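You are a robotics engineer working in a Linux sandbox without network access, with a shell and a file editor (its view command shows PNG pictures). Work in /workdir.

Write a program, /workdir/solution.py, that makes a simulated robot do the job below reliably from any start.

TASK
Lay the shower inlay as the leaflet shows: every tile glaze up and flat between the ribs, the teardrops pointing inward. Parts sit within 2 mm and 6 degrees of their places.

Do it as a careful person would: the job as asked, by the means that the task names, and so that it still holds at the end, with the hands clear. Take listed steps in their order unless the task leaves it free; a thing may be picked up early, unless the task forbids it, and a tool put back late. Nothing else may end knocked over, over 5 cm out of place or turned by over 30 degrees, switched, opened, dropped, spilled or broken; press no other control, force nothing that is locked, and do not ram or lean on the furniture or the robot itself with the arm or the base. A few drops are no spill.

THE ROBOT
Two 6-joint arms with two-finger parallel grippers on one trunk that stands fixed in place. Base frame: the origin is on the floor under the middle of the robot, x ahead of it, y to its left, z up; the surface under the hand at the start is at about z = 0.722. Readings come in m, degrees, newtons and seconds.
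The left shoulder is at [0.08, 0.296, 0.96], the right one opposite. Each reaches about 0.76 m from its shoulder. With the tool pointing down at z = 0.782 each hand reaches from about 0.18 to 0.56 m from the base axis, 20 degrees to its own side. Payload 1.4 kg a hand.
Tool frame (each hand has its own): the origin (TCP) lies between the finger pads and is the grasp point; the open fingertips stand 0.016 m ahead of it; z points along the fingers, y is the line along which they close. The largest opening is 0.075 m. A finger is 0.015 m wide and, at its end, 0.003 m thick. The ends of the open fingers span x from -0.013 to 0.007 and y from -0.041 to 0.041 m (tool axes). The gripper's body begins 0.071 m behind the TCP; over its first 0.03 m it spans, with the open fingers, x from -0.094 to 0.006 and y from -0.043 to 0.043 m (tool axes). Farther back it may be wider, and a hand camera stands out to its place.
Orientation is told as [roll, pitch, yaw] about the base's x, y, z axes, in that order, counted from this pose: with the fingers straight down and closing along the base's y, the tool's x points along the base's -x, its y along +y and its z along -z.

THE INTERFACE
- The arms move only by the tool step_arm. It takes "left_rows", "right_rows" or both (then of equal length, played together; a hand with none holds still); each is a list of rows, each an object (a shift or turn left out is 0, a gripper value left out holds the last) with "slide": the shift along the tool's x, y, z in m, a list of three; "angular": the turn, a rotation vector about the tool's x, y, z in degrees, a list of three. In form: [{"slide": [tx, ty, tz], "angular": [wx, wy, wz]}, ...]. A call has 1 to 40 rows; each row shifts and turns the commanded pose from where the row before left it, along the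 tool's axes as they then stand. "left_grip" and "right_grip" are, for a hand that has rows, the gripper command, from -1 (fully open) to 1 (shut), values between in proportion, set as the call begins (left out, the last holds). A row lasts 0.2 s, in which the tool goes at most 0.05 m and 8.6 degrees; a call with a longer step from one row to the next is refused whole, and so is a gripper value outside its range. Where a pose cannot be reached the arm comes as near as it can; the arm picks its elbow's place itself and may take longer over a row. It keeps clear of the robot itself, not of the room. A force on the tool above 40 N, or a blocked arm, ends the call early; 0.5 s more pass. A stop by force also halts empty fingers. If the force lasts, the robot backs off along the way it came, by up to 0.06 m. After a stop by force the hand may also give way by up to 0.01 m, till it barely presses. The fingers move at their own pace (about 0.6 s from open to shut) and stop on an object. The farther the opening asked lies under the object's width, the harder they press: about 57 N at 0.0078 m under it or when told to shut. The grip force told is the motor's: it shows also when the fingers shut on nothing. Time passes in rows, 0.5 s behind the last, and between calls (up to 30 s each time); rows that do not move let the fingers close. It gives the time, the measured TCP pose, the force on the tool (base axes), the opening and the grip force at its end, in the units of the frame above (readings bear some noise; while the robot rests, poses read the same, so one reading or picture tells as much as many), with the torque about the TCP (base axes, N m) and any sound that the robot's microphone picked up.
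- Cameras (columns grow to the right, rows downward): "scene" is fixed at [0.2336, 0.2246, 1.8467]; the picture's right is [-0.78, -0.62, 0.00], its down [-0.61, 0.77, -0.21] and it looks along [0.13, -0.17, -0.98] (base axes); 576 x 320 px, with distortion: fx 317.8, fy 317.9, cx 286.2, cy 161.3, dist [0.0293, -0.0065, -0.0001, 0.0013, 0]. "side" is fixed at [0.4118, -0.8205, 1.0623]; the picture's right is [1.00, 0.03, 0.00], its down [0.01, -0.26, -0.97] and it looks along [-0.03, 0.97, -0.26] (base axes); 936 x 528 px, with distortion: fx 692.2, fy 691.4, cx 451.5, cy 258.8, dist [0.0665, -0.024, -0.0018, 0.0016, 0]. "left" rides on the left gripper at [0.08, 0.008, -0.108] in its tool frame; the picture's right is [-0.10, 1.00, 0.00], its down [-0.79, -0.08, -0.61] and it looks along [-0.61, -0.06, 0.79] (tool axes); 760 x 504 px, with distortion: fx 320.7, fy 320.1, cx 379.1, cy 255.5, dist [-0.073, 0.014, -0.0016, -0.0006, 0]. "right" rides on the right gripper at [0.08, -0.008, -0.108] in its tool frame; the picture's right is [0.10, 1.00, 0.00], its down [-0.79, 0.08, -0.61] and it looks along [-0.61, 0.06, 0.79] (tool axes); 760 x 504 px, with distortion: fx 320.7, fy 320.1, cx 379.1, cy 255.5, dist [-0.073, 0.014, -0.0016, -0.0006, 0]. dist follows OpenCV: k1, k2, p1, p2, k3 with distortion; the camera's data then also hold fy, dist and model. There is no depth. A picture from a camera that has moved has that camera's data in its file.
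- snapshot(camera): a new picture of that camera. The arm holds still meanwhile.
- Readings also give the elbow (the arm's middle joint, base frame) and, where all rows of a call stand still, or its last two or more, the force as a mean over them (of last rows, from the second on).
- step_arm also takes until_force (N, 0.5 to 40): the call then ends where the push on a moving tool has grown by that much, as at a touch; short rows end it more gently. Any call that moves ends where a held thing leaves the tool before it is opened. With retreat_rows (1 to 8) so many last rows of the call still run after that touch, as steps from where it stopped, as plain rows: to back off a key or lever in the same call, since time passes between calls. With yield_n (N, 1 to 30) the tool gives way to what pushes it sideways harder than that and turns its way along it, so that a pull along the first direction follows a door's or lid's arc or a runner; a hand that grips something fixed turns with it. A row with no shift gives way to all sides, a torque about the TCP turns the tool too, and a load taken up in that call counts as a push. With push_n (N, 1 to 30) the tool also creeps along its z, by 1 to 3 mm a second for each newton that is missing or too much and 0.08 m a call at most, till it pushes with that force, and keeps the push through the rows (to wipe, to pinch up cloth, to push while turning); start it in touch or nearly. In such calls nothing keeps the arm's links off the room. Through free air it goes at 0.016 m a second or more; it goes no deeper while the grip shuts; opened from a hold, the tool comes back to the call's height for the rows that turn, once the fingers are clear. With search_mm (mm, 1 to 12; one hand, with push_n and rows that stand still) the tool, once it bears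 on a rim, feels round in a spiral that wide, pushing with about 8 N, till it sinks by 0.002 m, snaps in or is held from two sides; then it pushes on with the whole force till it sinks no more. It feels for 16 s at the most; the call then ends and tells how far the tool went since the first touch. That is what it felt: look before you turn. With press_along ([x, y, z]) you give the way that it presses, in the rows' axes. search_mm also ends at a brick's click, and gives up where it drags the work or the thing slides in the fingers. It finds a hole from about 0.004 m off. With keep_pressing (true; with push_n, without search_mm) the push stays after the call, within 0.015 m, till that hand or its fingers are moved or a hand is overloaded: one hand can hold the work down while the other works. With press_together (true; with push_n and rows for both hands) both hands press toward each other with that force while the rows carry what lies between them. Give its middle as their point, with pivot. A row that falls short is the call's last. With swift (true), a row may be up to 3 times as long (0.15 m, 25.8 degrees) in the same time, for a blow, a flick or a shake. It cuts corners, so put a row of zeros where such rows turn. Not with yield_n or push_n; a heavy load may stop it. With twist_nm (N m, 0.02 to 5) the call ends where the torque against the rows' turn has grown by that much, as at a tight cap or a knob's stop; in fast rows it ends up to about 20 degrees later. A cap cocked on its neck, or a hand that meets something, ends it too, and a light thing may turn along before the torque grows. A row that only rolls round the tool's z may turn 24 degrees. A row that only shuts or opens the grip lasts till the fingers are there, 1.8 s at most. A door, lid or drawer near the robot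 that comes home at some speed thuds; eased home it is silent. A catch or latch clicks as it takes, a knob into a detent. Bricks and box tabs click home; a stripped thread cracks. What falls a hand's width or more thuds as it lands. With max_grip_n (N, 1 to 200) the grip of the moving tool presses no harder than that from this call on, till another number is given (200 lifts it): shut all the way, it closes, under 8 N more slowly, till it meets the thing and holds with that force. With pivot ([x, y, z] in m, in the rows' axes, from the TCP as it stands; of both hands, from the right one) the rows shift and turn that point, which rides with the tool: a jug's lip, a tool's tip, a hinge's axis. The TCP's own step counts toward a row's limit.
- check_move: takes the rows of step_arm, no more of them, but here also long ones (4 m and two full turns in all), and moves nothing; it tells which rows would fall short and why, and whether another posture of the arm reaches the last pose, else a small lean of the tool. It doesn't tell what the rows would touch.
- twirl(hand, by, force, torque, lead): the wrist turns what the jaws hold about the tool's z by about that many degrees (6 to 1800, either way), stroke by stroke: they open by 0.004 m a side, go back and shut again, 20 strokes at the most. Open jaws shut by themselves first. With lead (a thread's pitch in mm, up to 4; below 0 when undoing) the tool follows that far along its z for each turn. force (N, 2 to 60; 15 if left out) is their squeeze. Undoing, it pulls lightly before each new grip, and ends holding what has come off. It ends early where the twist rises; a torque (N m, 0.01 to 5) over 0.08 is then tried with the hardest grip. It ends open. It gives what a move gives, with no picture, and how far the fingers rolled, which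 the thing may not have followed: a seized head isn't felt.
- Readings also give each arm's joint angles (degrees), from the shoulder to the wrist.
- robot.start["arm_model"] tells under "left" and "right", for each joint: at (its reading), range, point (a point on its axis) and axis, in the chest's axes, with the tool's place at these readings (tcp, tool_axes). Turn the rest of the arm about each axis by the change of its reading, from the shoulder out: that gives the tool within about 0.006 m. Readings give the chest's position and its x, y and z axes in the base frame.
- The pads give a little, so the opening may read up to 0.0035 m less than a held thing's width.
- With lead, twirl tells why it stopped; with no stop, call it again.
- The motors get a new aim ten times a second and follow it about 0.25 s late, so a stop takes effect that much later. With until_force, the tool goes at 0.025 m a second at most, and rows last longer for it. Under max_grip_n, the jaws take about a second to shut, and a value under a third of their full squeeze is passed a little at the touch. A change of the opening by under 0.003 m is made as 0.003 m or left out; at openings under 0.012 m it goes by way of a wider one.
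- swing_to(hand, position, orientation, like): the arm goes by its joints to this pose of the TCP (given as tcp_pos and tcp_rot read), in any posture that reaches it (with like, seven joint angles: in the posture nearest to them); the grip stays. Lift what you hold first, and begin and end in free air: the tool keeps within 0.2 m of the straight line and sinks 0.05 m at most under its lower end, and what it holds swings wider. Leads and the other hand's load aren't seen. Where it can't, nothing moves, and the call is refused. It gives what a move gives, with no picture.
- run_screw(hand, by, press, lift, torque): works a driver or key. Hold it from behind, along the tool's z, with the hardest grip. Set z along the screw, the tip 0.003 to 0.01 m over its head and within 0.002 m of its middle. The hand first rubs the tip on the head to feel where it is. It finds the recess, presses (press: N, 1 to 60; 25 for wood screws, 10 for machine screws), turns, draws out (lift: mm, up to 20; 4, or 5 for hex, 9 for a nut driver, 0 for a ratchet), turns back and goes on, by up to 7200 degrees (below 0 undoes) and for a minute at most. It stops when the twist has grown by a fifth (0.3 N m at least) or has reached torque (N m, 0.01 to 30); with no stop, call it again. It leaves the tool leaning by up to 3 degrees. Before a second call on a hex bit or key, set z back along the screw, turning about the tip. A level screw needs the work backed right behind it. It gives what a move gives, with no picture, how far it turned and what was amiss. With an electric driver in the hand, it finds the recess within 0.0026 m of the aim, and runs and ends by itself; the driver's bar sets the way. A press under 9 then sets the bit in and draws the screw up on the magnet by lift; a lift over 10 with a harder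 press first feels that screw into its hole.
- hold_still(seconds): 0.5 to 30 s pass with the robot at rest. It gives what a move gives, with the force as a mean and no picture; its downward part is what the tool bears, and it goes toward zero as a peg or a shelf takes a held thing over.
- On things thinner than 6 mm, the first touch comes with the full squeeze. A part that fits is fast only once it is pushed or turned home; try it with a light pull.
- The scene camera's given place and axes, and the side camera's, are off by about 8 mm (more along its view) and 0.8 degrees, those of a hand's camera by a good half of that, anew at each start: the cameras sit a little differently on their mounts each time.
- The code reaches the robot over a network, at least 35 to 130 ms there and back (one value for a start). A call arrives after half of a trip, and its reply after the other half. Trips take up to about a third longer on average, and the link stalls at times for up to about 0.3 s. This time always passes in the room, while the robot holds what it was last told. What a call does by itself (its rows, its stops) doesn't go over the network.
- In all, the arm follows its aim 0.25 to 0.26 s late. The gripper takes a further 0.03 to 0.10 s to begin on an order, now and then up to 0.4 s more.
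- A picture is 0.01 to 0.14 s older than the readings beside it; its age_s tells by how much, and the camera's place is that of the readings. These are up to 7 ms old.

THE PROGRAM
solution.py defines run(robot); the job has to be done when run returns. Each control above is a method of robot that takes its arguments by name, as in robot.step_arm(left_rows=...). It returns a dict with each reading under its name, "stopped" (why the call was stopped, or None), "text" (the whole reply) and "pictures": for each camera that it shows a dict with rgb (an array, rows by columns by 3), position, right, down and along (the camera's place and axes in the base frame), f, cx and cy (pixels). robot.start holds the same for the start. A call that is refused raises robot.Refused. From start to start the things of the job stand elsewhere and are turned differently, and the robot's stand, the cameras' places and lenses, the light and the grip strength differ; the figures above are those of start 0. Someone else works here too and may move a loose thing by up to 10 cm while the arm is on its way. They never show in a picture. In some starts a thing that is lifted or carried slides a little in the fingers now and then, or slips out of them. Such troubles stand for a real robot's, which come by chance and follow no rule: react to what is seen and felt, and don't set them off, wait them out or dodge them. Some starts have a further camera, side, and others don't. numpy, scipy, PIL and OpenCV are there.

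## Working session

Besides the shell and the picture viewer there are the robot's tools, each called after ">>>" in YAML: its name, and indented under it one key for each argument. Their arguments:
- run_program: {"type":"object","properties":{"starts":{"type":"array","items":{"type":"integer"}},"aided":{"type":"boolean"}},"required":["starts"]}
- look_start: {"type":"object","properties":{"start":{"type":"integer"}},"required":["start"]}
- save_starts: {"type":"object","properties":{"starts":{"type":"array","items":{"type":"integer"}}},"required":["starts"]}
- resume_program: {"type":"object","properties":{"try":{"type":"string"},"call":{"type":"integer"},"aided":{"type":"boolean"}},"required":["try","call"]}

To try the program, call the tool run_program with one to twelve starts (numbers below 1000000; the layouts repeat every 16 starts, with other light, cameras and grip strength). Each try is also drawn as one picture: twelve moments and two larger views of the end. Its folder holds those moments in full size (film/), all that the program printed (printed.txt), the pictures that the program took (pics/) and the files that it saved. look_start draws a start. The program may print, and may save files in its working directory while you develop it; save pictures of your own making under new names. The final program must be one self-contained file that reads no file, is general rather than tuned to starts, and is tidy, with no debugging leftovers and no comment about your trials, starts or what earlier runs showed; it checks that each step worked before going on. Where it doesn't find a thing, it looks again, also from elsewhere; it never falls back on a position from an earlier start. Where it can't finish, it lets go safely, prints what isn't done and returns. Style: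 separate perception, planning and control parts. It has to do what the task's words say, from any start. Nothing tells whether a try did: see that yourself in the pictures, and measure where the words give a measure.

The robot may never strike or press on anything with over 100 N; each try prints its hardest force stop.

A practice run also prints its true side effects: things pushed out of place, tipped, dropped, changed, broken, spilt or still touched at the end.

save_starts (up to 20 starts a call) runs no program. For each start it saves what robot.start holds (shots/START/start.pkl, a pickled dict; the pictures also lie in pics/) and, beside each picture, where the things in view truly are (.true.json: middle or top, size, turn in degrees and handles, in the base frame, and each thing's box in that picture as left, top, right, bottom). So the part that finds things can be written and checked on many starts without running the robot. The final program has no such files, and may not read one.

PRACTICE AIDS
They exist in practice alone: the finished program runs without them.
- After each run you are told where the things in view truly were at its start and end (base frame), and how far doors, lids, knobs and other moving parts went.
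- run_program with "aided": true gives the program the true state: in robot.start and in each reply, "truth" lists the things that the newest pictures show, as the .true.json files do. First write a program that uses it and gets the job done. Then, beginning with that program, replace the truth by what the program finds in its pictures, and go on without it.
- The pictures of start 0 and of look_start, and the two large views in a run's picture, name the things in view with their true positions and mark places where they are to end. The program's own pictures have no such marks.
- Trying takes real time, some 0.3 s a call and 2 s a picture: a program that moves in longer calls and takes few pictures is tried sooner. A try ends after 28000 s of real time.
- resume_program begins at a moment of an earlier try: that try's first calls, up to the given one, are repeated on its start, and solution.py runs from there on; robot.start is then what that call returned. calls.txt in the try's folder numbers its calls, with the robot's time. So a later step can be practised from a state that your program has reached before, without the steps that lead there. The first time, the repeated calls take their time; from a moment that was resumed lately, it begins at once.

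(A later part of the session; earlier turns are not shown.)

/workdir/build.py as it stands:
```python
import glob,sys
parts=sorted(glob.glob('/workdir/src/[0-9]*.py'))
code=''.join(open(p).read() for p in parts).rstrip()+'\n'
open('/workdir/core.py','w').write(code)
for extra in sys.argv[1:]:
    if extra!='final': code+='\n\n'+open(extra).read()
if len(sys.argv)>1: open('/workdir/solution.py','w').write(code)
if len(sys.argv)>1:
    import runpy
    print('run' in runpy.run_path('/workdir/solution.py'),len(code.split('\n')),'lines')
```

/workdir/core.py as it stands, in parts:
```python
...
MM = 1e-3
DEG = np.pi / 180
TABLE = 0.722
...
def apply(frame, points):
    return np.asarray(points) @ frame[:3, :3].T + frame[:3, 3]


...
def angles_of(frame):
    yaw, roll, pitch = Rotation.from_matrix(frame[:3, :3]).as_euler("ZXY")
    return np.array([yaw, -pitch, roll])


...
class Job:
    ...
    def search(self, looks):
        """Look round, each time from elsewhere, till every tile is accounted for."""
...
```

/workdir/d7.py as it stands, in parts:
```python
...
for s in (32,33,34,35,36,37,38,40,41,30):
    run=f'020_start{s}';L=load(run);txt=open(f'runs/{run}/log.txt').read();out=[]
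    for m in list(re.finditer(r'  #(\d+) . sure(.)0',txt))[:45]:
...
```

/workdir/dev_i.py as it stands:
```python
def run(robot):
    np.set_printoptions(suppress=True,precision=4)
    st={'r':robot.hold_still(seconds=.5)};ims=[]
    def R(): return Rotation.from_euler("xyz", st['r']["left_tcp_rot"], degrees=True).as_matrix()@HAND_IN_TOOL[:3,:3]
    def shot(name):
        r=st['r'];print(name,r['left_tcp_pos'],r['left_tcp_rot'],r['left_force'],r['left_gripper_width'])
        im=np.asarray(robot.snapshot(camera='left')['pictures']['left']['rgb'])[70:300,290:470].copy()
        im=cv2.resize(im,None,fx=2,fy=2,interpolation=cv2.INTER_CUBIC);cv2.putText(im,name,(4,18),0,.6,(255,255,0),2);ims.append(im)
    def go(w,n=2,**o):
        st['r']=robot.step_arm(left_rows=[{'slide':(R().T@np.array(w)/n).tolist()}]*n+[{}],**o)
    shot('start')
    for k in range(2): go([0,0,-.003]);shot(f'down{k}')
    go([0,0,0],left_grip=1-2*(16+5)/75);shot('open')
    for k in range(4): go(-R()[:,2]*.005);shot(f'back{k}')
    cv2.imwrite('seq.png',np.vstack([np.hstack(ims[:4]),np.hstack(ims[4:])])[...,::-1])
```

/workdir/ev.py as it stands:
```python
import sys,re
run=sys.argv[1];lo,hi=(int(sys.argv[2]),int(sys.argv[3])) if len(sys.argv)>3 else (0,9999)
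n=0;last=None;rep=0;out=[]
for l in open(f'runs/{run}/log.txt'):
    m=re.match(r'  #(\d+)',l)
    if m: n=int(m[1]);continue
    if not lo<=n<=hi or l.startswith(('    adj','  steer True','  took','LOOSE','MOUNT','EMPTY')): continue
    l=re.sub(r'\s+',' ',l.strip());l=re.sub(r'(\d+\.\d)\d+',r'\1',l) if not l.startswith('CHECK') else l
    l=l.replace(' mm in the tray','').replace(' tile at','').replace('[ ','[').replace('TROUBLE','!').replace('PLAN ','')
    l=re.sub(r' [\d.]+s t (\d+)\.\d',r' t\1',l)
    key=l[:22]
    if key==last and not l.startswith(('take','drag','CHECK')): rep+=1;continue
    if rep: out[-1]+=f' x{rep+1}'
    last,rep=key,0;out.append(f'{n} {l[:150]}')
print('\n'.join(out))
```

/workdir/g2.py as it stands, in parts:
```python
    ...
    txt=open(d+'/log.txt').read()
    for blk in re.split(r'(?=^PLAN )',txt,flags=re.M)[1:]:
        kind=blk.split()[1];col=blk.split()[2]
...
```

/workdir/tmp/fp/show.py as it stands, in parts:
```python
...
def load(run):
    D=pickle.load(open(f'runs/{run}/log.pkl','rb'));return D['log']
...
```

```bash
cd /workdir; for s in 32 34 42 41; do echo == $s; python ev.py 025_start$s | grep -v TRAY\ | cut -c1-135; done
```

```text
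== 32
5 take green left 1.6 [592.3 404.3 722. ] [-102.2 -0. 0. ] grasp [180. -0. -8.] [50.6 0.1 8.5] 27.2 green (-94, 0) t74
12 FAULT side green [2.1 -448.5 -10.3] [44.7 -0.5 -55.1 ]
12 ! injected slip
13 take green left 3.1 [578.6 20.5 722. ] [-70.3 -0. 0. ] grasp [-0. 10. 8.] [-78.2 0.1 8.5] 27.2 green (94, 0) t141
25 CHECK green (94, 0) 0 filled 25 1 seated +0.15/0.92 [0.98] [-0.1]
25 take green! right 2.8 [402.0 -297.6 722. ] [45.2 -0. 0. ] grasp [-0. -0. 0.] [-50.6 0. 9.5] 27.2 [408.5 -294.7] t151
33 take green! right 2.7 [405.9 -288.2 722.0] [-0.9 0.0 0. ] grasp [-0. -0. 0.] [-50.6 0. 9.5] 27.2 [408.5 -294.7] t233
42 take green right 0.8 [408.6 -275.7 722. ] [-0.4 -0. 0. ] grasp [-0. -0. 0.] [-50.6 0. 9.5] 27.2 green (-94, 0) t287
43 ! the tile is not where it was
43 take green! right 3.3 [407.5 -288.8 722.0] [-0.8 -0.1 0.2] grasp [-0. 10. 0.] [-93.2 0. 9.5] 27.2 [438.5 -294.7] t295
44 ! neither end of the strip shows
47 take green! right 3.7 [407.8 -289.0 722.0] [-0.8 0.0 -0.1] grasp [-0. 10. 0.] [-63.2 0. 9.5] 27.2 [528.5 -294.7] t328
55 take green! right 2.8 [531.7 -288.3 721.9] [-1.0 0.0 0.0] grasp [-0. -0. 0.] [-50.6 0. 9.5] 27.2 [408.5 -294.7] t376
62 take green right 0.8 [407.1 -303.3 722. ] [-0.5 -0. 0. ] grasp [-0. -0. 0.] [-50.6 0. 9.5] 27.2 green (-94, 0) t412
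67 FAULT side green [62.2 -481.0 -5.9] [-45.8 -0.2 56.6]
67 ! injected slip
68 take green! right 3.5 [458.9 -345.2 722.0] [135.5 0.0 0.0] grasp [180. -0. 0.] [65.6 -0. 9.5] 27.2 [438.5 -347.6] t452
75 take green right 0.8 [436.7 -339.8 722. ] [1.2 -0. 0. ] grasp [-0. -0. 0.] [-50.6 0. 9.5] 27.2 green (-94, 0) t487
85 CHECK green (-94, 0) 1 filled 84 2 seated +0.04/0.35 +0.18/1.13 [0.99 0.95] [0.03 -0.05]
85 END cpu 110 looks 86
== 34
5 take green left 1.1 [583.1 203.1 722. ] [67.5 -0. 0. ] grasp [180. -5. 8.] [51.3 -0.1 8.5] 27.2 green (94, 0) t66
10 FAULT side green [48.2 450.8 -6.3] [-177.2 0.4 -55.7]
10 ! injected slip
11 take green right 5.1 [620.7 -189.9 722. ] [85.6 -0. 0. ] grasp [-0. 20. -15.] [-61.7 -0.5 7.5] 27.2 green (-94, 0) t74
12 ! the grasp has to be chosen anew
12 drag green right 8.9 [627.6 -190.3 722.0] [86.2 -0.0 -0.0] spot [-52.4 -10.3 16.7 ] att [-9.6 30. 15. ] way [-35. -60.6] None t137
21 take green right 2.5 [600.8 -209.9 722. ] [-101.1 -0. 0. ] grasp [180. 5. -15.] [49.3 0.5 7.5] 27.2 green (-94, 0) t185
31 CHECK green (-94, 0) 1 filled 30 2 seated +0.08/0.43 +0.41/1.40 [0.99 0.94] [0.03 -0.01]
31 take green! left 3.1 [469.6 533.7 722. ] [-178.8 -0. 0. ] grasp [180. 10. 0.] [63.2 -0. 9.5] 27.2 [559.1 328.7] t205
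38 take green left 1.0 [561.3 334.2 722. ] [0.7 -0. 0. ] grasp [-0. -0. 0.] [-50.6 0. 9.5] 27.2 green (94, 0) t279
43 FAULT side green [-12.1 448.1 -6.2 ] [2.6 -0.4 55.4 ]
43 ! injected slip
44 drag green! left 4.4 [407.6 534.7 722.0] [-179.9 0.0 0.0] spot [-0. -0. 14.2] att [49.0 -0. 0. ] way [-10. 0.] None t318
49 drag green! left 4.0 [405.7 533.5 721.9] [-179.9 -0.0 0.0] spot [100. 0. 14.2] att [43.5 -0. 0. ] way [-10. 0.] None t348
54 take green! left 3.8 [403.5 532.7 722. ] [179.7 0.0 -0.0] grasp [180. -10. 0.] [52. -0. 9.5] 27.2 [567.2 468.3] t378
67 take green! left 3.1 [578.7 474.7 721.9] [-43.5 0.0 0.2] grasp [-0. 15. 0.] [-77.4 0. 9.5] 27.2 [570.6 220.2] t479
76 take green left 0.9 [570.5 214.6 722. ] [88.9 -0. 0. ] grasp [180. -5. 8.] [51.3 -0.1 8.5] 27.2 green (94, 0) t522
90 CHECK green (94, 0) 0 filled 89 2 seated +0.10/0.38 +0.81/1.72 [0.97 1. ] [0. 0.02]
90 END cpu 95 looks 91
== 42
7 take green right 1.1 [595.7 -168.3 722. ] [103.2 -0. 0. ] grasp [0. -5. -8.] [-51.3 -0.1 8.5] 27.2 green (-94, 0) t82
12 FAULT side green [41.8 -507.6 -5.4] [-0.1 -0.0 -55.4 ]
12 ! injected slip
14 take green left 2.0 [546.1 521. 722. ] [15.0 -0. 0. ] grasp [-0. 5. 0.] [-49.3 0. 9.5] 27.2 green (-94, 0) t94
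25 CHECK green (-94, 0) 1 filled 24 2 seated +0.04/0.29 +0.74/1.42 [0.99 0.98] [-0.09 0.05]
25 take green! right 3.8 [438.6 -447.0 722.0] [-1.5 -0. -0.0] grasp [-0. -5. 0.] [-51.3 0. 9.5] 27.2 [568.4 -285.2 ] t156
33 take green right 1.6 [566.0 -285.6 722. ] [89.7 -0. 0. ] grasp [-0. 5. 0.] [-64.3 0. 9.5] 27.2 green (94, 0) t239
39 FAULT side green [133.2 -537.4 -5.9] [-0.1 0.3 -55.4]
39 ! injected slip
44 take green right 2.4 [533.3 -461.9 722. ] [-1.1 -0. 0. ] grasp [-0. 10. 0.] [-63.2 0. 9.5] 27.2 green (94, 0) t336
45 ! the tile is not where it was
47 take green! right 4.6 [475.8 -401.1 722.0] [-1.4 0.0 -0.0] grasp [-0. 15. 0.] [-77.4 0. 9.5] 27.2 [406.9 -393.7] t360
54 take green right 1.8 [408.9 -404.7 722. ] [0.2 -0. 0. ] grasp [-0. 5. 0.] [-64.3 0. 9.5] 27.2 green (94, 0) t397
65 CHECK green (94, 0) 0 filled 64 2 seated +0.09/0.38 +0.59/1.34 [0.97 0.97] [-0.02 -0.27]
65 END cpu 46 looks 66
== 41
28 take green right 0.5 [517.1 -232.1 722. ] [89.2 -0. 0. ] grasp [-0. -5. 0.] [-51.3 0. 9.5] 27.2 green (-94, 0) t249
33 FAULT side green [136.1 -506.5 -5.6] [0.9 -0.2 -55.9 ]
33 ! injected slip
34 take green left 1.5 [540.5 304.1 722. ] [72.0 -0. 0. ] grasp [-0. -5. 0.] [-66.3 0. 9.5] 27.2 green (94, 0) t266
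45 CHECK green (94, 0) 0 filled 44 2 seated -0.02/0.24 +0.67/1.48 [0.97 0.9 ] [-0.11 0.05]
45 take green! right 2.7 [470.9 -442.1 722.0] [-1.0 0.0 -0.0] grasp [-0. 5. 0.] [-49.3 0. 9.5] 27.2 [381.4 -297.5] t316
46 ! the tile is not where it was
52 take green! right 3.6 [539.4 -491.5 722.0] [0.0 -0.0 -0.0] grasp [-0. 10. 0.] [-93.2 0. 9.5] 27.2 [381.4 -297.5] t421
53 ! neither end of the strip shows
54 take green! right 3.4 [539.7 -490.3 722.0] [0.1 -0.0 -0.0] grasp [-0. 15. 0.] [-62.4 0. 9.5] 27.2 [471.4 -297.5] t439
62 take green! right 2.7 [474.1 -288.9 721.9] [-0.0 0.0 0.1] grasp [-0. 5. 0.] [-49.3 0. 9.5] 27.2 [381.4 -297.5] t485
63 ! neither end of the strip shows
64 take green! right 3.2 [473.2 -291.8 721.9] [-0.2 0.0 0.0] grasp [-0. -0. 0.] [-80.6 0. 9.5] 27.2 [411.4 -297.5] t507
65 ! neither end of the strip shows
69 take green! right 3.6 [473.5 -292.5 722.0] [-0.4 0.0 -0.2] grasp [-0. 10. 0.] [-78.2 0. 9.5] 27.2 [411.4 -297.5] t550
70 ! neither end of the strip shows
71 take green! right 3.8 [473.1 -291.9 722.0] [-0.4 -0.0 -0.1] grasp [-0. -5. 0.] [-51.3 0. 9.5] 27.2 [512.9 -428.9] t575
85 take green! right 2.5 [521.2 -430.2 722.0] [-91.7 -0.0 0. ] grasp [-0. -0. 0.] [-50.6 0. 9.5] 27.2 [482.9 -398.9] t686
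88 ! the tile is not where it was
88 take green! right 3.1 [521.7 -426.5 722. ] [-91.4 -0. 0. ] grasp [180. -10. 0.] [82. -0. 9.5] 27.2 [512.9 -398.9] t705
101 NO ['green (94, 0)', 'green (-94, 0)'] [] 0.0s
101 ! no tile can be had
107 NO ['green (94, 0)', 'green (-94, 0)'] [] 0.0s
107 ! no tile can be had
113 NO ['green (94, 0)', 'green (-94, 0)'] [] 0.0s
113 ! no tile can be had
119 NO ['green (94, 0)', 'green (-94, 0)'] [] 0.0s
119 ! no tile can be had
119 END cpu 187 looks 120
```

```bash
cd /workdir; cat > g4.py <<'EOF'
import re,sys
from show import *
for run in sys.argv[1:]:
    txt=open(f'runs/{run}/log.txt').read();L=load(run)
    blks=re.split(r'(?=^PLAN )',txt,flags=re.M)
    for b,nx in zip(blks,blks[1:]+['']):
        if not b.startswith('PLAN take green!') or 'steer' not in b: continue
        lines=b.split('\n');i=max(k for k,l in enumerate(lines) if 'steer' in l);j=min(k for k,l in enumerate(lines) if 'steer' in l)
        n=int(re.search(r'#(\d+)',lines[i-1])[1]);e=L[n];H=e['hand'];T=e['load'][1]
        c=apply(T,[(x,y,0) for x in (-.1125,.1125) for y in (-.008,.008)])[:,2]-TABLE
        print(run,n,'NEXT',nx[5:17],'hand',(angles_of(H)/DEG).round(0),'z',round((H[2,3]-TABLE)/MM,1),'edge',(np.sort(c.reshape(2,2),1)[:,0]/MM).round(1),lines[i-1].split('load')[1][:70])
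        for l in lines[j-1:i-1]:
            if 'adjust' in l: print('      ',l[l.index('lag'):])
            elif '#' in l: print('      ',l[:80])
EOF
python g4.py 025_start32 025_start34 025_start42 025_start41
```

```text
025_start32 31 NEXT take green!  hand [-1. -0. 58.] z 11.8 edge [1.5 1.1]  0.88/212 g[50.86 -0.01 -6.89][ 0.13 -0.26  0.  ] w16.5
         #30 r sure11 s1 d[-0.04 -0.05 -0.12  0.67 -0.29 -0.62] z12.9 e81 load 0.88/212
       lag [-1.7  -1.21 -1.21] F [ 0.6 -0.4  0.3]
       lag [-1.55 -0.43  0.98] F [-0.4 -1.   2.7]
       lag [-1.19  1.    3.35] F [-0.9  0.3  4.3]
025_start32 39 NEXT take green r hand [-1. -0. 58.] z 11.6 edge [0.8 1.6]  0.89/214 g[51.01  0.18 -6.86][ 0.4  -0.15 -0.02] w16.5
         #38 r sure11 s2 d[-0.05 -0.03 -0.2   0.33 -1.16 -0.62] z12.7 e80 load 0.90/218
       lag [-1.35 -1.39 -0.97] F [-2.4  0.9  1.5]
       lag [-1.19 -0.67  1.16] F [-1.9  0.7  3.2]
       lag [-0.81  0.24  3.7 ] F [-2.  -0.6  4.3]
025_start32 53 NEXT take green!  hand [-1. 10. 58.] z 11.8 edge [1.1 0.2]  0.81/194 g[ 60.95  -0.01 -18.52][  0.02 -10.02   0.01] w16.2
         #52 r sure11 s1 d[-0.03 -0.05 -0.09  0.34 -1.3  -0.63] z13.6 e61 load 0.92/194
       lag [-2.12 -2.59 -2.12] F [-1.4  0.2  1.2]
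       lag [-1.66 -1.56  0.16] F [-1.8 -0.3  1.9]
       lag [-0.71 -0.65  2.3 ] F [-1.9  0.1  3.5]
       lag [-0.56 -0.15  4.53] F [-1.1  0.3  4.5]
025_start32 61 NEXT take green r hand [-1. -1. 58.] z 12.2 edge [1.3 1.1]  0.89/210 g[50.47  0.09 -7.59][ 0.26  0.12 -0.01] w16.2
         #60 r sure11 s0 d[-0.01 -0.03 -0.12  0.8  -0.86 -0.7 ] z13.7 e79 load 0.89/211
       lag [-2.81 -2.07 -1.57] F [-0.9  1.1  1.1]
       lag [-2.41  0.45  1.05] F [ 0.4 -0.5  0.6]
       lag [-2.48  0.2   3.29] F [-1.6 -0.4  3. ]
025_start32 74 NEXT take green r hand [  1.   0. -59.] z 12.7 edge [0.5 2.6]  0.90/244 g[71.54 -0.05 -8.53][-179.95    1.03   -0.49] w16.2
         #73 r sure10 s0 d[ 0.04  0.04  0.09  0.17  0.63 -0.02] z14.1 e85 load 0.90/244
       lag [-2.66  0.91 -1.05] F [-0.4 -0.2  1.1]
       lag [-2.48 -0.21  0.9 ] F [-0.1  0.9  2.5]
       lag [-2.3  -1.64  3.08] F [-1.7 -1.2  3.7]
025_start34 37 NEXT take green l hand [  1.   9. -59.] z 12.0 edge [0.6 1.4]  0.89/201 g[ 62.18  -0.17 -18.24][179.71  10.02   0.03] w16.2
         #36 l sure11 s3 d[ 0.1   0.01 -0.05  0.14 -1.01 -0.85] z13.4 e42 load 0.94/202
       lag [-0.64  0.14 -0.63] F [-1.6 -0.9  0.2]
       lag [ 0.11 -0.53  1.7 ] F [-1.9 -1.   1.6]
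       lag [ 0.06 -1.23  3.91] F [-1.1 -0.6  2.4]
025_start34 60 NEXT take green!  hand [135. -10. -58.] z 10.2 edge [ 0.3 -0.1]  0.95/218 g[52.31  0.09  2.86][179.95  -9.92   0.01] w16.3
         #59 l sure10 s0 d[ 0.06  0.05  0.03 -1.15 -0.86 -1.23] z12.6 e103 load 0.99/21
       lag [-3.22 -2.95 -2.39] F [-0.8 -1.1 -0.3]
       lag [-1.65 -2.19 -0.36] F [0.1 0.2 1. ]
       lag [ 0.03 -0.47  1.73] F [-1.2 -0.9  2.8]
       lag [1.69 0.18 4.07] F [-1.7 -0.7  3.3]
025_start34 75 NEXT take green l hand [-90.  15.  59.] z 12.3 edge [2.5 1.6]  0.82/200 g[ 75.6   -0.13 -27.13][ -0.23 -15.32   0.01] w16.1
         #74 l sure10 s0 d[ 0.17 -0.11 -0.01 -0.18 -0.83  0.64] z14.2 e115 load 0.85/20
       lag [-3.53 -1.7  -3.64] F [-0.4 -0.2  1.4]
       lag [-2.44 -2.15 -2.21] F [-0.6 -0.1  0. ]
       lag [-1.24 -1.9  -0.07] F [-1.  -0.2  0.7]
       lag [ 0.04 -2.49  2.25] F [-0.8  0.3  1.3]
025_start42 32 NEXT take green r hand [-91.  -6.  58.] z 12.2 edge [2.7 0.6]  0.98/199 g[51.84 -0.18 -1.35][-0.02  5.1   0.03] w16.4
         #31 r sure10 s0 d[ 0.03  0.07 -0.1  -1.27  0.67 -1.14] z12.7 e111 load 0.99/19
       lag [-1.51 -0.35 -2.  ] F [-1.7 -0.7  1.5]
       lag [ 0.11 -0.37 -0.05] F [-2.1 -0.9  2.4]
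       lag [ 0.87 -0.48  2.83] F [-1.6 -0.3  1.9]
       lag [ 3.58 -0.77  4.99] F [-2.1  0.9  2.7]
025_start42 53 NEXT take green r hand [-1. 15. 58.] z 11.6 edge [0.7 0.6]  0.82/156 g[ 72.68   0.55 -27.87][  0.38 -15.18  -0.02] w16.1
         #52 r sure11 s0 d[-0.02 -0.02 -0.06 -0.41 -0.72 -1.21] z13.2 e77 load 0.82/156
       lag [-1.69 -2.29  0.36] F [-0.9  1.2  0.5]
       lag [-1.4  -1.52  2.67] F [-1.1  1.7  3.2]
       lag [-0.37  0.7   4.94] F [-1.1 -0.3  2.8]
025_start41 60 NEXT take green!  hand [-1. 14. 57.] z 12.2 edge [1.6 0.9]  0.83/175 g[ 59.01   0.31 -23.34][  0.28 -14.9    0.01] w16.3
         #59 r sure11 s0 d[ 0.    0.   -0.03 -0.06 -0.53 -0.43] z14.5 e73 load 0.83/175
       lag [-1.05 -0.37 -1.25] F [ 0.  -0.6 -0.8]
       lag [-0.6   0.57  0.94] F [-0.5 -0.3  0.8]
       lag [-0.5   1.68  3.33] F [-0.9 -0.8  3.2]
025_start41 78 NEXT take green!  hand [-91.  -4.  59.] z 11.3 edge [ 1.7 -0.2]  0.91/188 g[55.88  0.13 -3.32][ 0.29  2.75 -0.04] w16.6
         #77 r sure10 s0 d[ 0.07 -0.03 -0.04 -0.45  0.72 -0.4 ] z13.7 e113 load 0.95/18
       lag [-3.04  2.49 -2.19] F [-0.3  0.3 -0.3]
       lag [-0.82  2.3  -0.41] F [-0.9  0.9  1.6]
       lag [0.72 2.13 1.73] F [ 0.1 -0.1  1.6]
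       lag [1.22 2.01 4.16] F [-2.   0.7  3.8]
025_start41 94 NEXT  hand [ 90. -10. -57.] z 11.2 edge [2.  2.1]  0.90/183 g[81.31 -0.02  9.46][-179.92   -9.82    0.07] w16.6
         #93 r sure00 s0 WAITED d[ 0.09 -0.12  0.02  0.06  0.18 -0.11] z12.2 e113 load 
       lag [-1.12  1.9  -1.08] F [-0.3  0.9  1. ]
       lag [-0.32  2.3   0.91] F [ 0.  -0.3  1. ]
       lag [1.53 2.41 3.17] F [-1.8  0.7  1.9]
```

```bash
cd /workdir; cat > callof.py <<'EOF'
import sys
run,n=sys.argv[1],int(sys.argv[2])
import re
txt=open(f'runs/{run}/log.txt').read()
print([l for l in txt.split('\n') if l.startswith('PLAN')][:0])
calls=[l.split() for l in open(f'runs/{run}/calls.txt')]
snaps=[c for c in calls if c[3]=='snapshot']
print(len(snaps),len(re.findall(r'^  #',txt,flags=re.M)),len(re.findall('WAITED',txt)))
from show import *
from PIL import Image
import glob
e=load(run)[n];im=cv2.imdecode(e['rgb'],1).astype(float)
fs=sorted(glob.glob(f'runs/{run}/pics/*_{e["side"]}.png'))
d=[(np.abs(np.asarray(Image.open(f).convert('RGB'))-im).mean(),f) for f in fs]
print(sorted(d)[:2],len(fs))
EOF
python callof.py 025_start32 31; sed -n 95,125p runs/025_start32/calls.txt | tr '\n' ';'
```

```text
[]
95 86 1
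95 183.9 s step_arm;96 185.7 s step_arm;97 185.9 s snapshot;98 198.6 s step_arm;99 204.0 s step_arm;100 207.6 s step_arm;101 207.7 s snapshot;102 209.5 s step_arm;103 209.6 s snapshot;104 211.1 s step_arm;105 211.2 s snapshot;106 212.6 s step_arm;107 218.4 s step_arm;108 218.5 s snapshot;109 219.8 s step_arm;110 219.9 s snapshot;111 221.2 s step_arm;112 222.4 s step_arm;113 223.6 s step_arm;114 223.7 s snapshot;115 225.5 s step_arm;116 227.3 s step_arm;117 227.4 s snapshot;118 233.7 s step_arm;119 233.8 s snapshot;120 247.9 s step_arm;121 251.9 s step_arm;122 252.0 s snapshot;123 253.9 s step_arm;124 254.0 s snapshot;125 255.5 s step_arm;Traceback (most recent call last):
  File "/workdir/callof.py", line 12, in <module>
    e=load(run)[n];im=cv2.imdecode(e['rgb'],1).astype(float)
      ~~~~^^^^^
  File "/workdir/show.py", line 6, in load
    D=pickle.load(open(f'runs/{run}/log.pkl','rb'));return D['log']
                  ~~~~^^^^^^^^^^^^^^^^^^^^^^^^^^^^
FileNotFoundError: [Errno 2] No such file or directory: 'runs/<function run at 0x7fb6d07ab380>/log.pkl'
```

```bash
cd /workdir; sed -i 's/left/right/g; s/for k in range(2): go(\[0,0,-.003\]);shot(f.down{k}.)/pass/; s/for k in range(4): go(-R()\[:,2\]\*.005)/for k in range(6): go(-R()[:,2]*.003)/; s/\[70:300,290:470\]/[40:270,290:470]/' dev_i.py; cat dev_i.py | tail -8; python build.py dev_i.py
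```

```text
        im=cv2.resize(im,None,fx=2,fy=2,interpolation=cv2.INTER_CUBIC);cv2.putText(im,name,(4,18),0,.6,(255,255,0),2);ims.append(im)
    def go(w,n=2,**o):
        st['r']=robot.step_arm(right_rows=[{'slide':(R().T@np.array(w)/n).tolist()}]*n+[{}],**o)
    shot('start')
    pass
    go([0,0,0],right_grip=1-2*(16+5)/75);shot('open')
    for k in range(6): go(-R()[:,2]*.003);shot(f'back{k}')
    cv2.imwrite('seq.png',np.vstack([np.hstack(ims[:4]),np.hstack(ims[4:])])[...,::-1])
True 2613 lines
```

>>> resume_program:
  try: "025_start32"
  call: 114
  aided: true

```text
start 32: the program ran to its end; ended at 234 s after 16 calls; force stops 0; side effects: none; picture: runs/026_start32/film.png
truly, at the start (base frame, m): teardrop tile middle [0.288, -0.143, 0.727], turned 15.0 degrees; white octagon tile middle [0.486, -0.044, 0.727], turned -91.0 degrees; white octagon tile middle [0.385, 0.423, 0.727], turned -92.0 degrees; teardrop tile middle [0.299, 0.321, 0.727], turned 90.0 degrees; white octagon tile middle [0.295, -0.026, 0.727], turned -79.0 degrees; red octagon tile middle [0.565, -0.144, 0.727], turned -90.0 degrees; red octagon tile middle [0.261, 0.401, 0.727], turned -104.0 degrees; white octagon tile middle [0.408, -0.059, 0.727], turned -89.0 degrees; teardrop tile middle [0.612, 0.214, 0.727], turned -149.0 degrees; white octagon tile middle [0.498, 0.342, 0.727], turned -88.0 degrees; white octagon tile middle [0.461, 0.421, 0.727], turned -79.0 degrees; teardrop tile middle [0.411, -0.144, 0.727], turned -172.0 degrees; black dot tile middle [0.349, -0.244, 0.727], turned -110.0 degrees; yellow dot tile middle [0.373, 0.536, 0.727], turned -71.0 degrees; black dot tile middle [0.279, -0.239, 0.727], turned -84.0 degrees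; black dot tile middle [0.366, 0.481, 0.727], turned -65.0 degrees
truly, at the end (base frame, m): teardrop tile middle [0.288, -0.143, 0.727], turned 15.0 degrees; white octagon tile middle [0.486, -0.044, 0.727], turned -91.0 degrees; white octagon tile middle [0.385, 0.423, 0.727], turned -92.0 degrees; teardrop tile middle [0.299, 0.321, 0.727], turned 90.0 degrees; white octagon tile middle [0.295, -0.026, 0.727], turned -79.0 degrees; red octagon tile middle [0.565, -0.144, 0.727], turned -90.0 degrees; red octagon tile middle [0.261, 0.401, 0.727], turned -104.0 degrees; white octagon tile middle [0.408, -0.059, 0.727], turned -89.0 degrees; teardrop tile middle [0.612, 0.214, 0.727], turned -149.0 degrees; white octagon tile middle [0.498, 0.342, 0.727], turned -88.0 degrees; white octagon tile middle [0.461, 0.421, 0.727], turned -79.0 degrees; teardrop tile middle [0.411, -0.144, 0.727], turned -172.0 degrees; black dot tile middle [0.349, -0.244, 0.727], turned -110.0 degrees; yellow dot tile middle [0.373, 0.536, 0.727], turned -71.0 degrees; black dot tile middle [0.279, -0.239, 0.727], turned -84.0 degrees; black dot tile middle [0.366, 0.481, 0.727], turned -65.0 degrees
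start [0.3543, -0.3185, 0.7456] [58.2, 1.4, -3.9] [-1.0, 0.1, 3.4] 0.0165
open [0.3545, -0.3178, 0.747] [58.5, 1.6, -4.1] [0.4, -0.8, -0.6] 0.0215
back0 [0.355, -0.3202, 0.7452] [58.1, 1.3, -4.0] [0.3, 0.8, 0.8] 0.0215
back1 [0.3555, -0.3247, 0.7453] [57.8, 1.0, -4.1] [-0.1, 0.5, 0.0] 0.0215
back2 [0.3555, -0.3274, 0.7463] [57.8, 1.0, -4.1] [-0.8, 0.2, 0.1] 0.0215
back3 [0.3553, -0.3296, 0.7476] [57.8, 1.0, -4.0] [-0.9, 1.1, 0.4] 0.0215
back4 [0.3552, -0.3318, 0.749] [57.8, 1.0, -4.0] [0.6, 0.9, 0.5] 0.0215
back5 [0.3557, -0.3345, 0.7506] [57.8, 0.9, -4.1] [-0.1, 0.5, 1.2] 0.0215
```

View /workdir/runs/026_start32/seq.png

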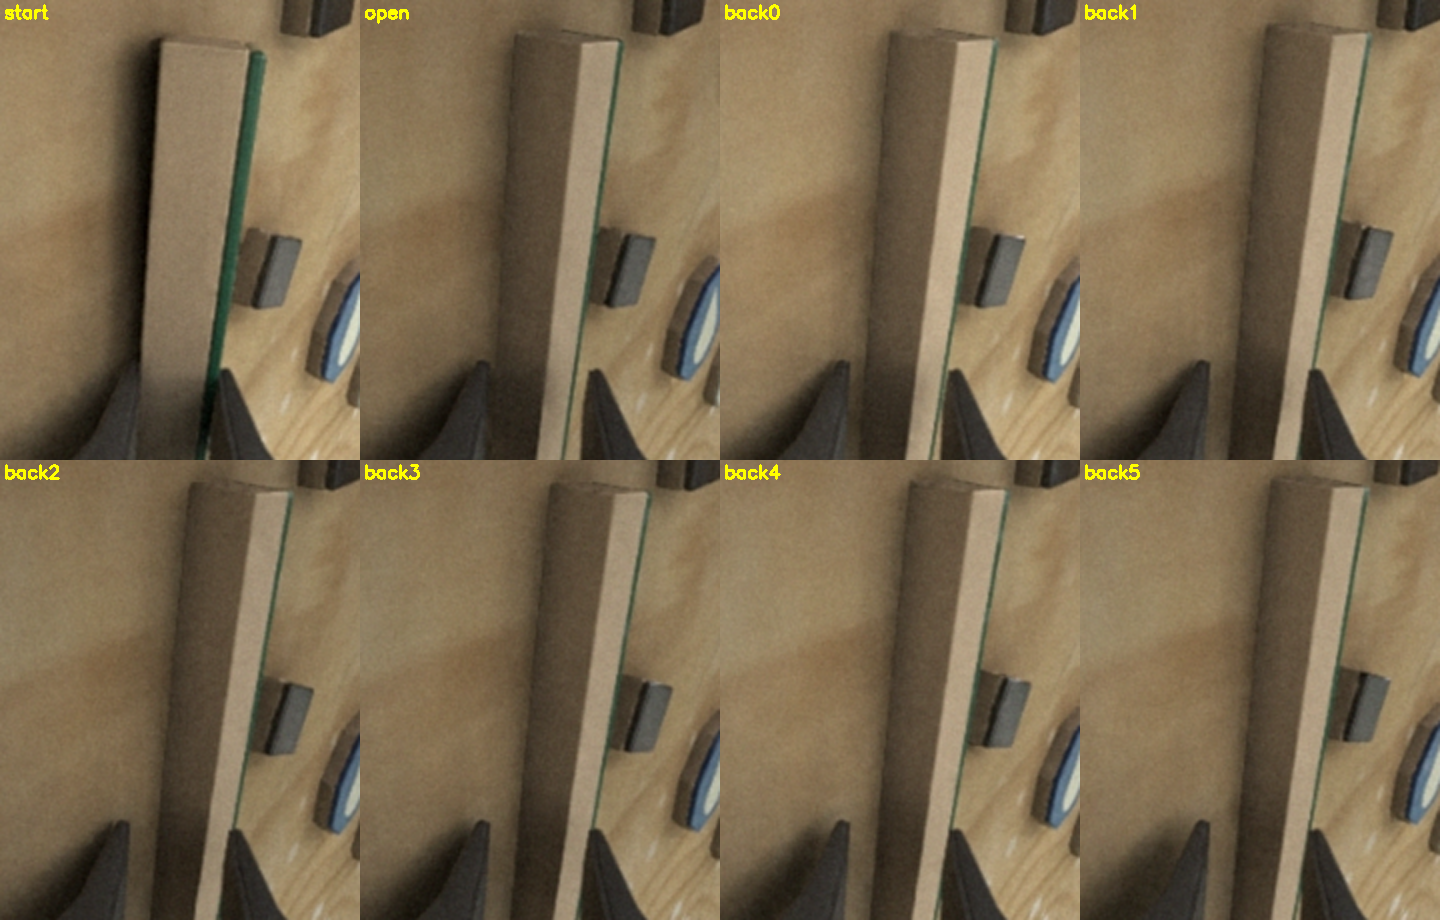

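```bash
cd /workdir && wc -l src/*.py && cat build.py && cat dev_common.py
```

```text
    63 src/00_head.py
   118 src/10_geometry.py
   165 src/20_models.py
   330 src/30_vision.py
   221 src/40_detect.py
   207 src/42_strays.py
   317 src/45_world.py
   168 src/50_kinematics.py
   101 src/60_paths.py
   432 src/65_plans.py
   119 src/70_hand.py
   165 src/80_skills.py
   189 src/90_job.py
  2595 total
import glob,sys
parts=sorted(glob.glob('/workdir/src/[0-9]*.py'))
code=''.join(open(p).read() for p in parts).rstrip()+'\n'
open('/workdir/core.py','w').write(code)
for extra in sys.argv[1:]:
    if extra!='final': code+='\n\n'+open(extra).read()
if len(sys.argv)>1: open('/workdir/solution.py','w').write(code)
if len(sys.argv)>1:
    import runpy
    print('run' in runpy.run_path('/workdir/solution.py'),len(code.split('\n')),'lines')
import pickle,time,traceback
LOG=[]
np.set_printoptions(suppress=True,linewidth=200,precision=2)
U=np.r_[[57.3]*3,[1e3]*3]
OUT=[]
def P(*a):
    if not OUT: OUT.append(open('log.txt','w'))
    print(*a,file=OUT[0],flush=True)
def ang(T): return angles_of(T)/DEG
def rec(t): return (t.kind,t.pose,t.score,t.fallen)
_look=World.look
def look(self,hand,search=False):
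    w0=hand.where();loose0=[rec(t) for t in self.loose];g0=hand.grip;t0=hand.reply['t'];dropped=set(self.handled)
    v=_look(self,hand,search)
    n=len(LOG)
    LOG.append(dict(side=hand.side,rgb=cv2.imencode('.jpg',v.rgb,[cv2.IMWRITE_JPEG_QUALITY,97,cv2.IMWRITE_JPEG_SAMPLING_FACTOR,cv2.IMWRITE_JPEG_SAMPLING_FACTOR_444])[1],hand=v.hand,start=w0,cov=v.covariance,mount=v.mount,opening=v.opening,tray=self.tray.pose,f=v.focal[0],fy=v.focal[1],cx=v.centre[0],cy=v.centre[1],dist=v.distortion,
       loose=[rec(t) for t in self.loose],loose0=loose0,filled=[s.state=='seated' for s in self.slots],perched=[(i,s.tile.pose) for i,s in enumerate(self.slots) if s.state=='perched'],grip0=g0,load=hand.load and rec(hand.load),extra=[],dropped=dropped,reading=hand.calibration.reading))
    s=f'  #{n} {hand.side[0]} sure{int(v.sure)}{int(v.on_tray)} s{v.surprise:.0f}{" WAITED" if hand.reply["t"]!=t0 else ""} d{twist_between(w0,v.hand)*U} z{(v.hand[2,3]-TABLE)/MM:.1f} e{hand.arm.joints(hand.calibration.reading)[2]/DEG:.0f}'
    if hand.load:
        g=invert(v.hand)@hand.load.pose;s+=f' load {hand.load.score:.2f}/{hand.load.seen} g{g[:3,3]/MM}{ang(g)} w{hand.opening()/MM:.1f}'
    if search: s+=f' loose {len(self.loose)} missing {self.missing() or ""}'
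    P(s);return v
World.look=look
_play=Hand._play
def play(self,aims,**o):
    ok=_play(self,aims,**o)
    if not ok: P('  !! play',self.side,self.reply['stopped'],[l[:200] for l in self.reply['text'].split('\n') if 'row' in l and not l.startswith('stopped')][:1],self.reading()[:3,3]/MM,np.array(self._read('force')))
    return ok
Hand._play=play
_adj=Hand.adjust
def adj(self,tw,*a,**k):
    ok=_adj(self,tw,*a,**k);P('    adjust',tw*U,'lag',twist_between(self.aim,self.reading())[3:]/MM,'F',np.array(self._read('force')));return ok
Hand.adjust=adj
def save(robot): pickle.dump(dict(log=LOG,truth=robot.start.get('truth')),open('log.pkl','wb'))
_choose=Planner.choose
def choose(self,slots):
    t0=time.process_time();p=_choose(self,slots);dt=time.process_time()-t0
    if not np.isfinite(p.cost): P('NO PLAN',[str(s) for s in slots],[(t.kind,t.pose[:2,3]) for t in self.world.loose if t.kind in [s.kind for s in slots]],f'{dt:.1f}s')
    elif isinstance(p,Drag): P('PLAN drag',p.tile.kind+'!'*p.tile.fallen,p.hand.side,f'{p.cost:.2f}',p.tile.pose[:3,3]/MM,ang(p.tile.pose),'spot',apply(invert(p.tile.pose),p.contact[:3,3])/MM,'att',ang(p.contact),'way',p.way/MM,p.slot,f'{dt:.1f}s t',p.hand.reply['t'])
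    else: P('PLAN take',p.tile.kind+'!'*p.tile.fallen,p.hand.side,f'{p.cost:.2f}',p.tile.pose[:3,3]/MM,ang(p.tile.pose),'grasp',ang(p.grasp),(p.grasp[:3,3]/MM).round(1),round(p.opening/MM,1),p.slot or p.goal[:2,3]/MM,f'{dt:.1f}s t',p.hand.reply['t'])
    return p
Planner.choose=choose
def _init(self,*a):
    Exception.__init__(self,*a);P('TROUBLE',*a)
Trouble.__init__=_init
_steer=Worker.steer
def steer(self,hand,stage,*a):
    ok=_steer(self,hand,stage,*a);e=invert(stage.pose@stage.point)@hand.load.pose@stage.point
    P('  steer',ok,'z',round(((stage.pose@stage.point)[2,3]-FLOOR)/MM,1),'err',e[:3,3]/MM,ang(e));return ok
Worker.steer=steer
_take=Worker.take
def take(self,plan):
    _take(self,plan);h=plan.hand;P('  took',round(h.opening()/MM,1),h._read('finger_force'),'grip',h.grip[:3,3]/MM,ang(h.grip))
Worker.take=take
_weigh=Seating.weigh
def weigh(self,view):
    _weigh(self,view);self.txt=getattr(self,'txt','')+f' {self.lead():+.2f}/{self.misfits[-1]-self.misfits[:-1].min():.2f}'
Seating.weigh=weigh
_judge=World.judge
def judge(self,slot,S):
    _judge(self,slot,S);k=S.txt.count('/');r=invert(S.place)@(S.perched(99)).pose
    P('CHECK',slot,self.slots.index(slot),'filled' if slot.state=='seated' else 'NOT FILLED',len(LOG)-k,k,slot.state,S.txt,np.array(S.scores),np.array(S.turns)/DEG,*([] if slot.state=='seated' else [r[:3,3]/MM,ang(r)]))
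World.judge=judge
_as=World._add_stray
def add_stray(self,t):
    _as(self,t);r=invert(self.tray.pose)@t.pose;P('STRAY',t.kind+'!'*t.fallen,r[:3,3]/MM,ang(r),f'{t.score:.2f}','loose' if t in self.loose else 'perched',len(LOG))
World._add_stray=add_stray
_insp=Job.inspect
def inspect(self):
    _insp(self);P('INSPECT',[self.world.slots.index(s) for s in self.world.having('unsure')])
Job.inspect=inspect
_fm=find_mount
def find_mount(v):
    r=_fm(v);P('MOUNT',round(r[1],2));return r
_search=Job.search
def search(self,looks):
    _search(self,looks)
    if looks>20: report(self.world)
Job.search=search
def report(W):
    for t in W.loose: P('LOOSE',t.kind,*(t.pose[:2,3]).round(4),round(ang(t.pose)[0],1),round(t.range,2))
    P('TRAY',*W.tray.pose[:2,3].round(4),round(ang(W.tray.pose)[0],2),'missing',W.missing(),'looks',len(LOG))
_run=run
_finish=Job.finish
def finish(self):
    _finish(self);P('EMPTY',[str(s)+s.state for s in self.world.slots if s.state!='seated'],'t',max(h.clock() for h in self.hands))
Job.finish=finish
Job.SECONDS=2600
def run(robot):
    try: _run(robot)
    except Exception: P(traceback.format_exc())
    P('END cpu',round(time.process_time()),'looks',len(LOG))
    save(robot)
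_mt=World._move_tray
def mt(self,seen):
    d=invert(self.tray.pose)@seen;P('TRAYMOVE',d[:3,3]/MM,ang(d));_mt(self,seen)
World._move_tray=mt
```

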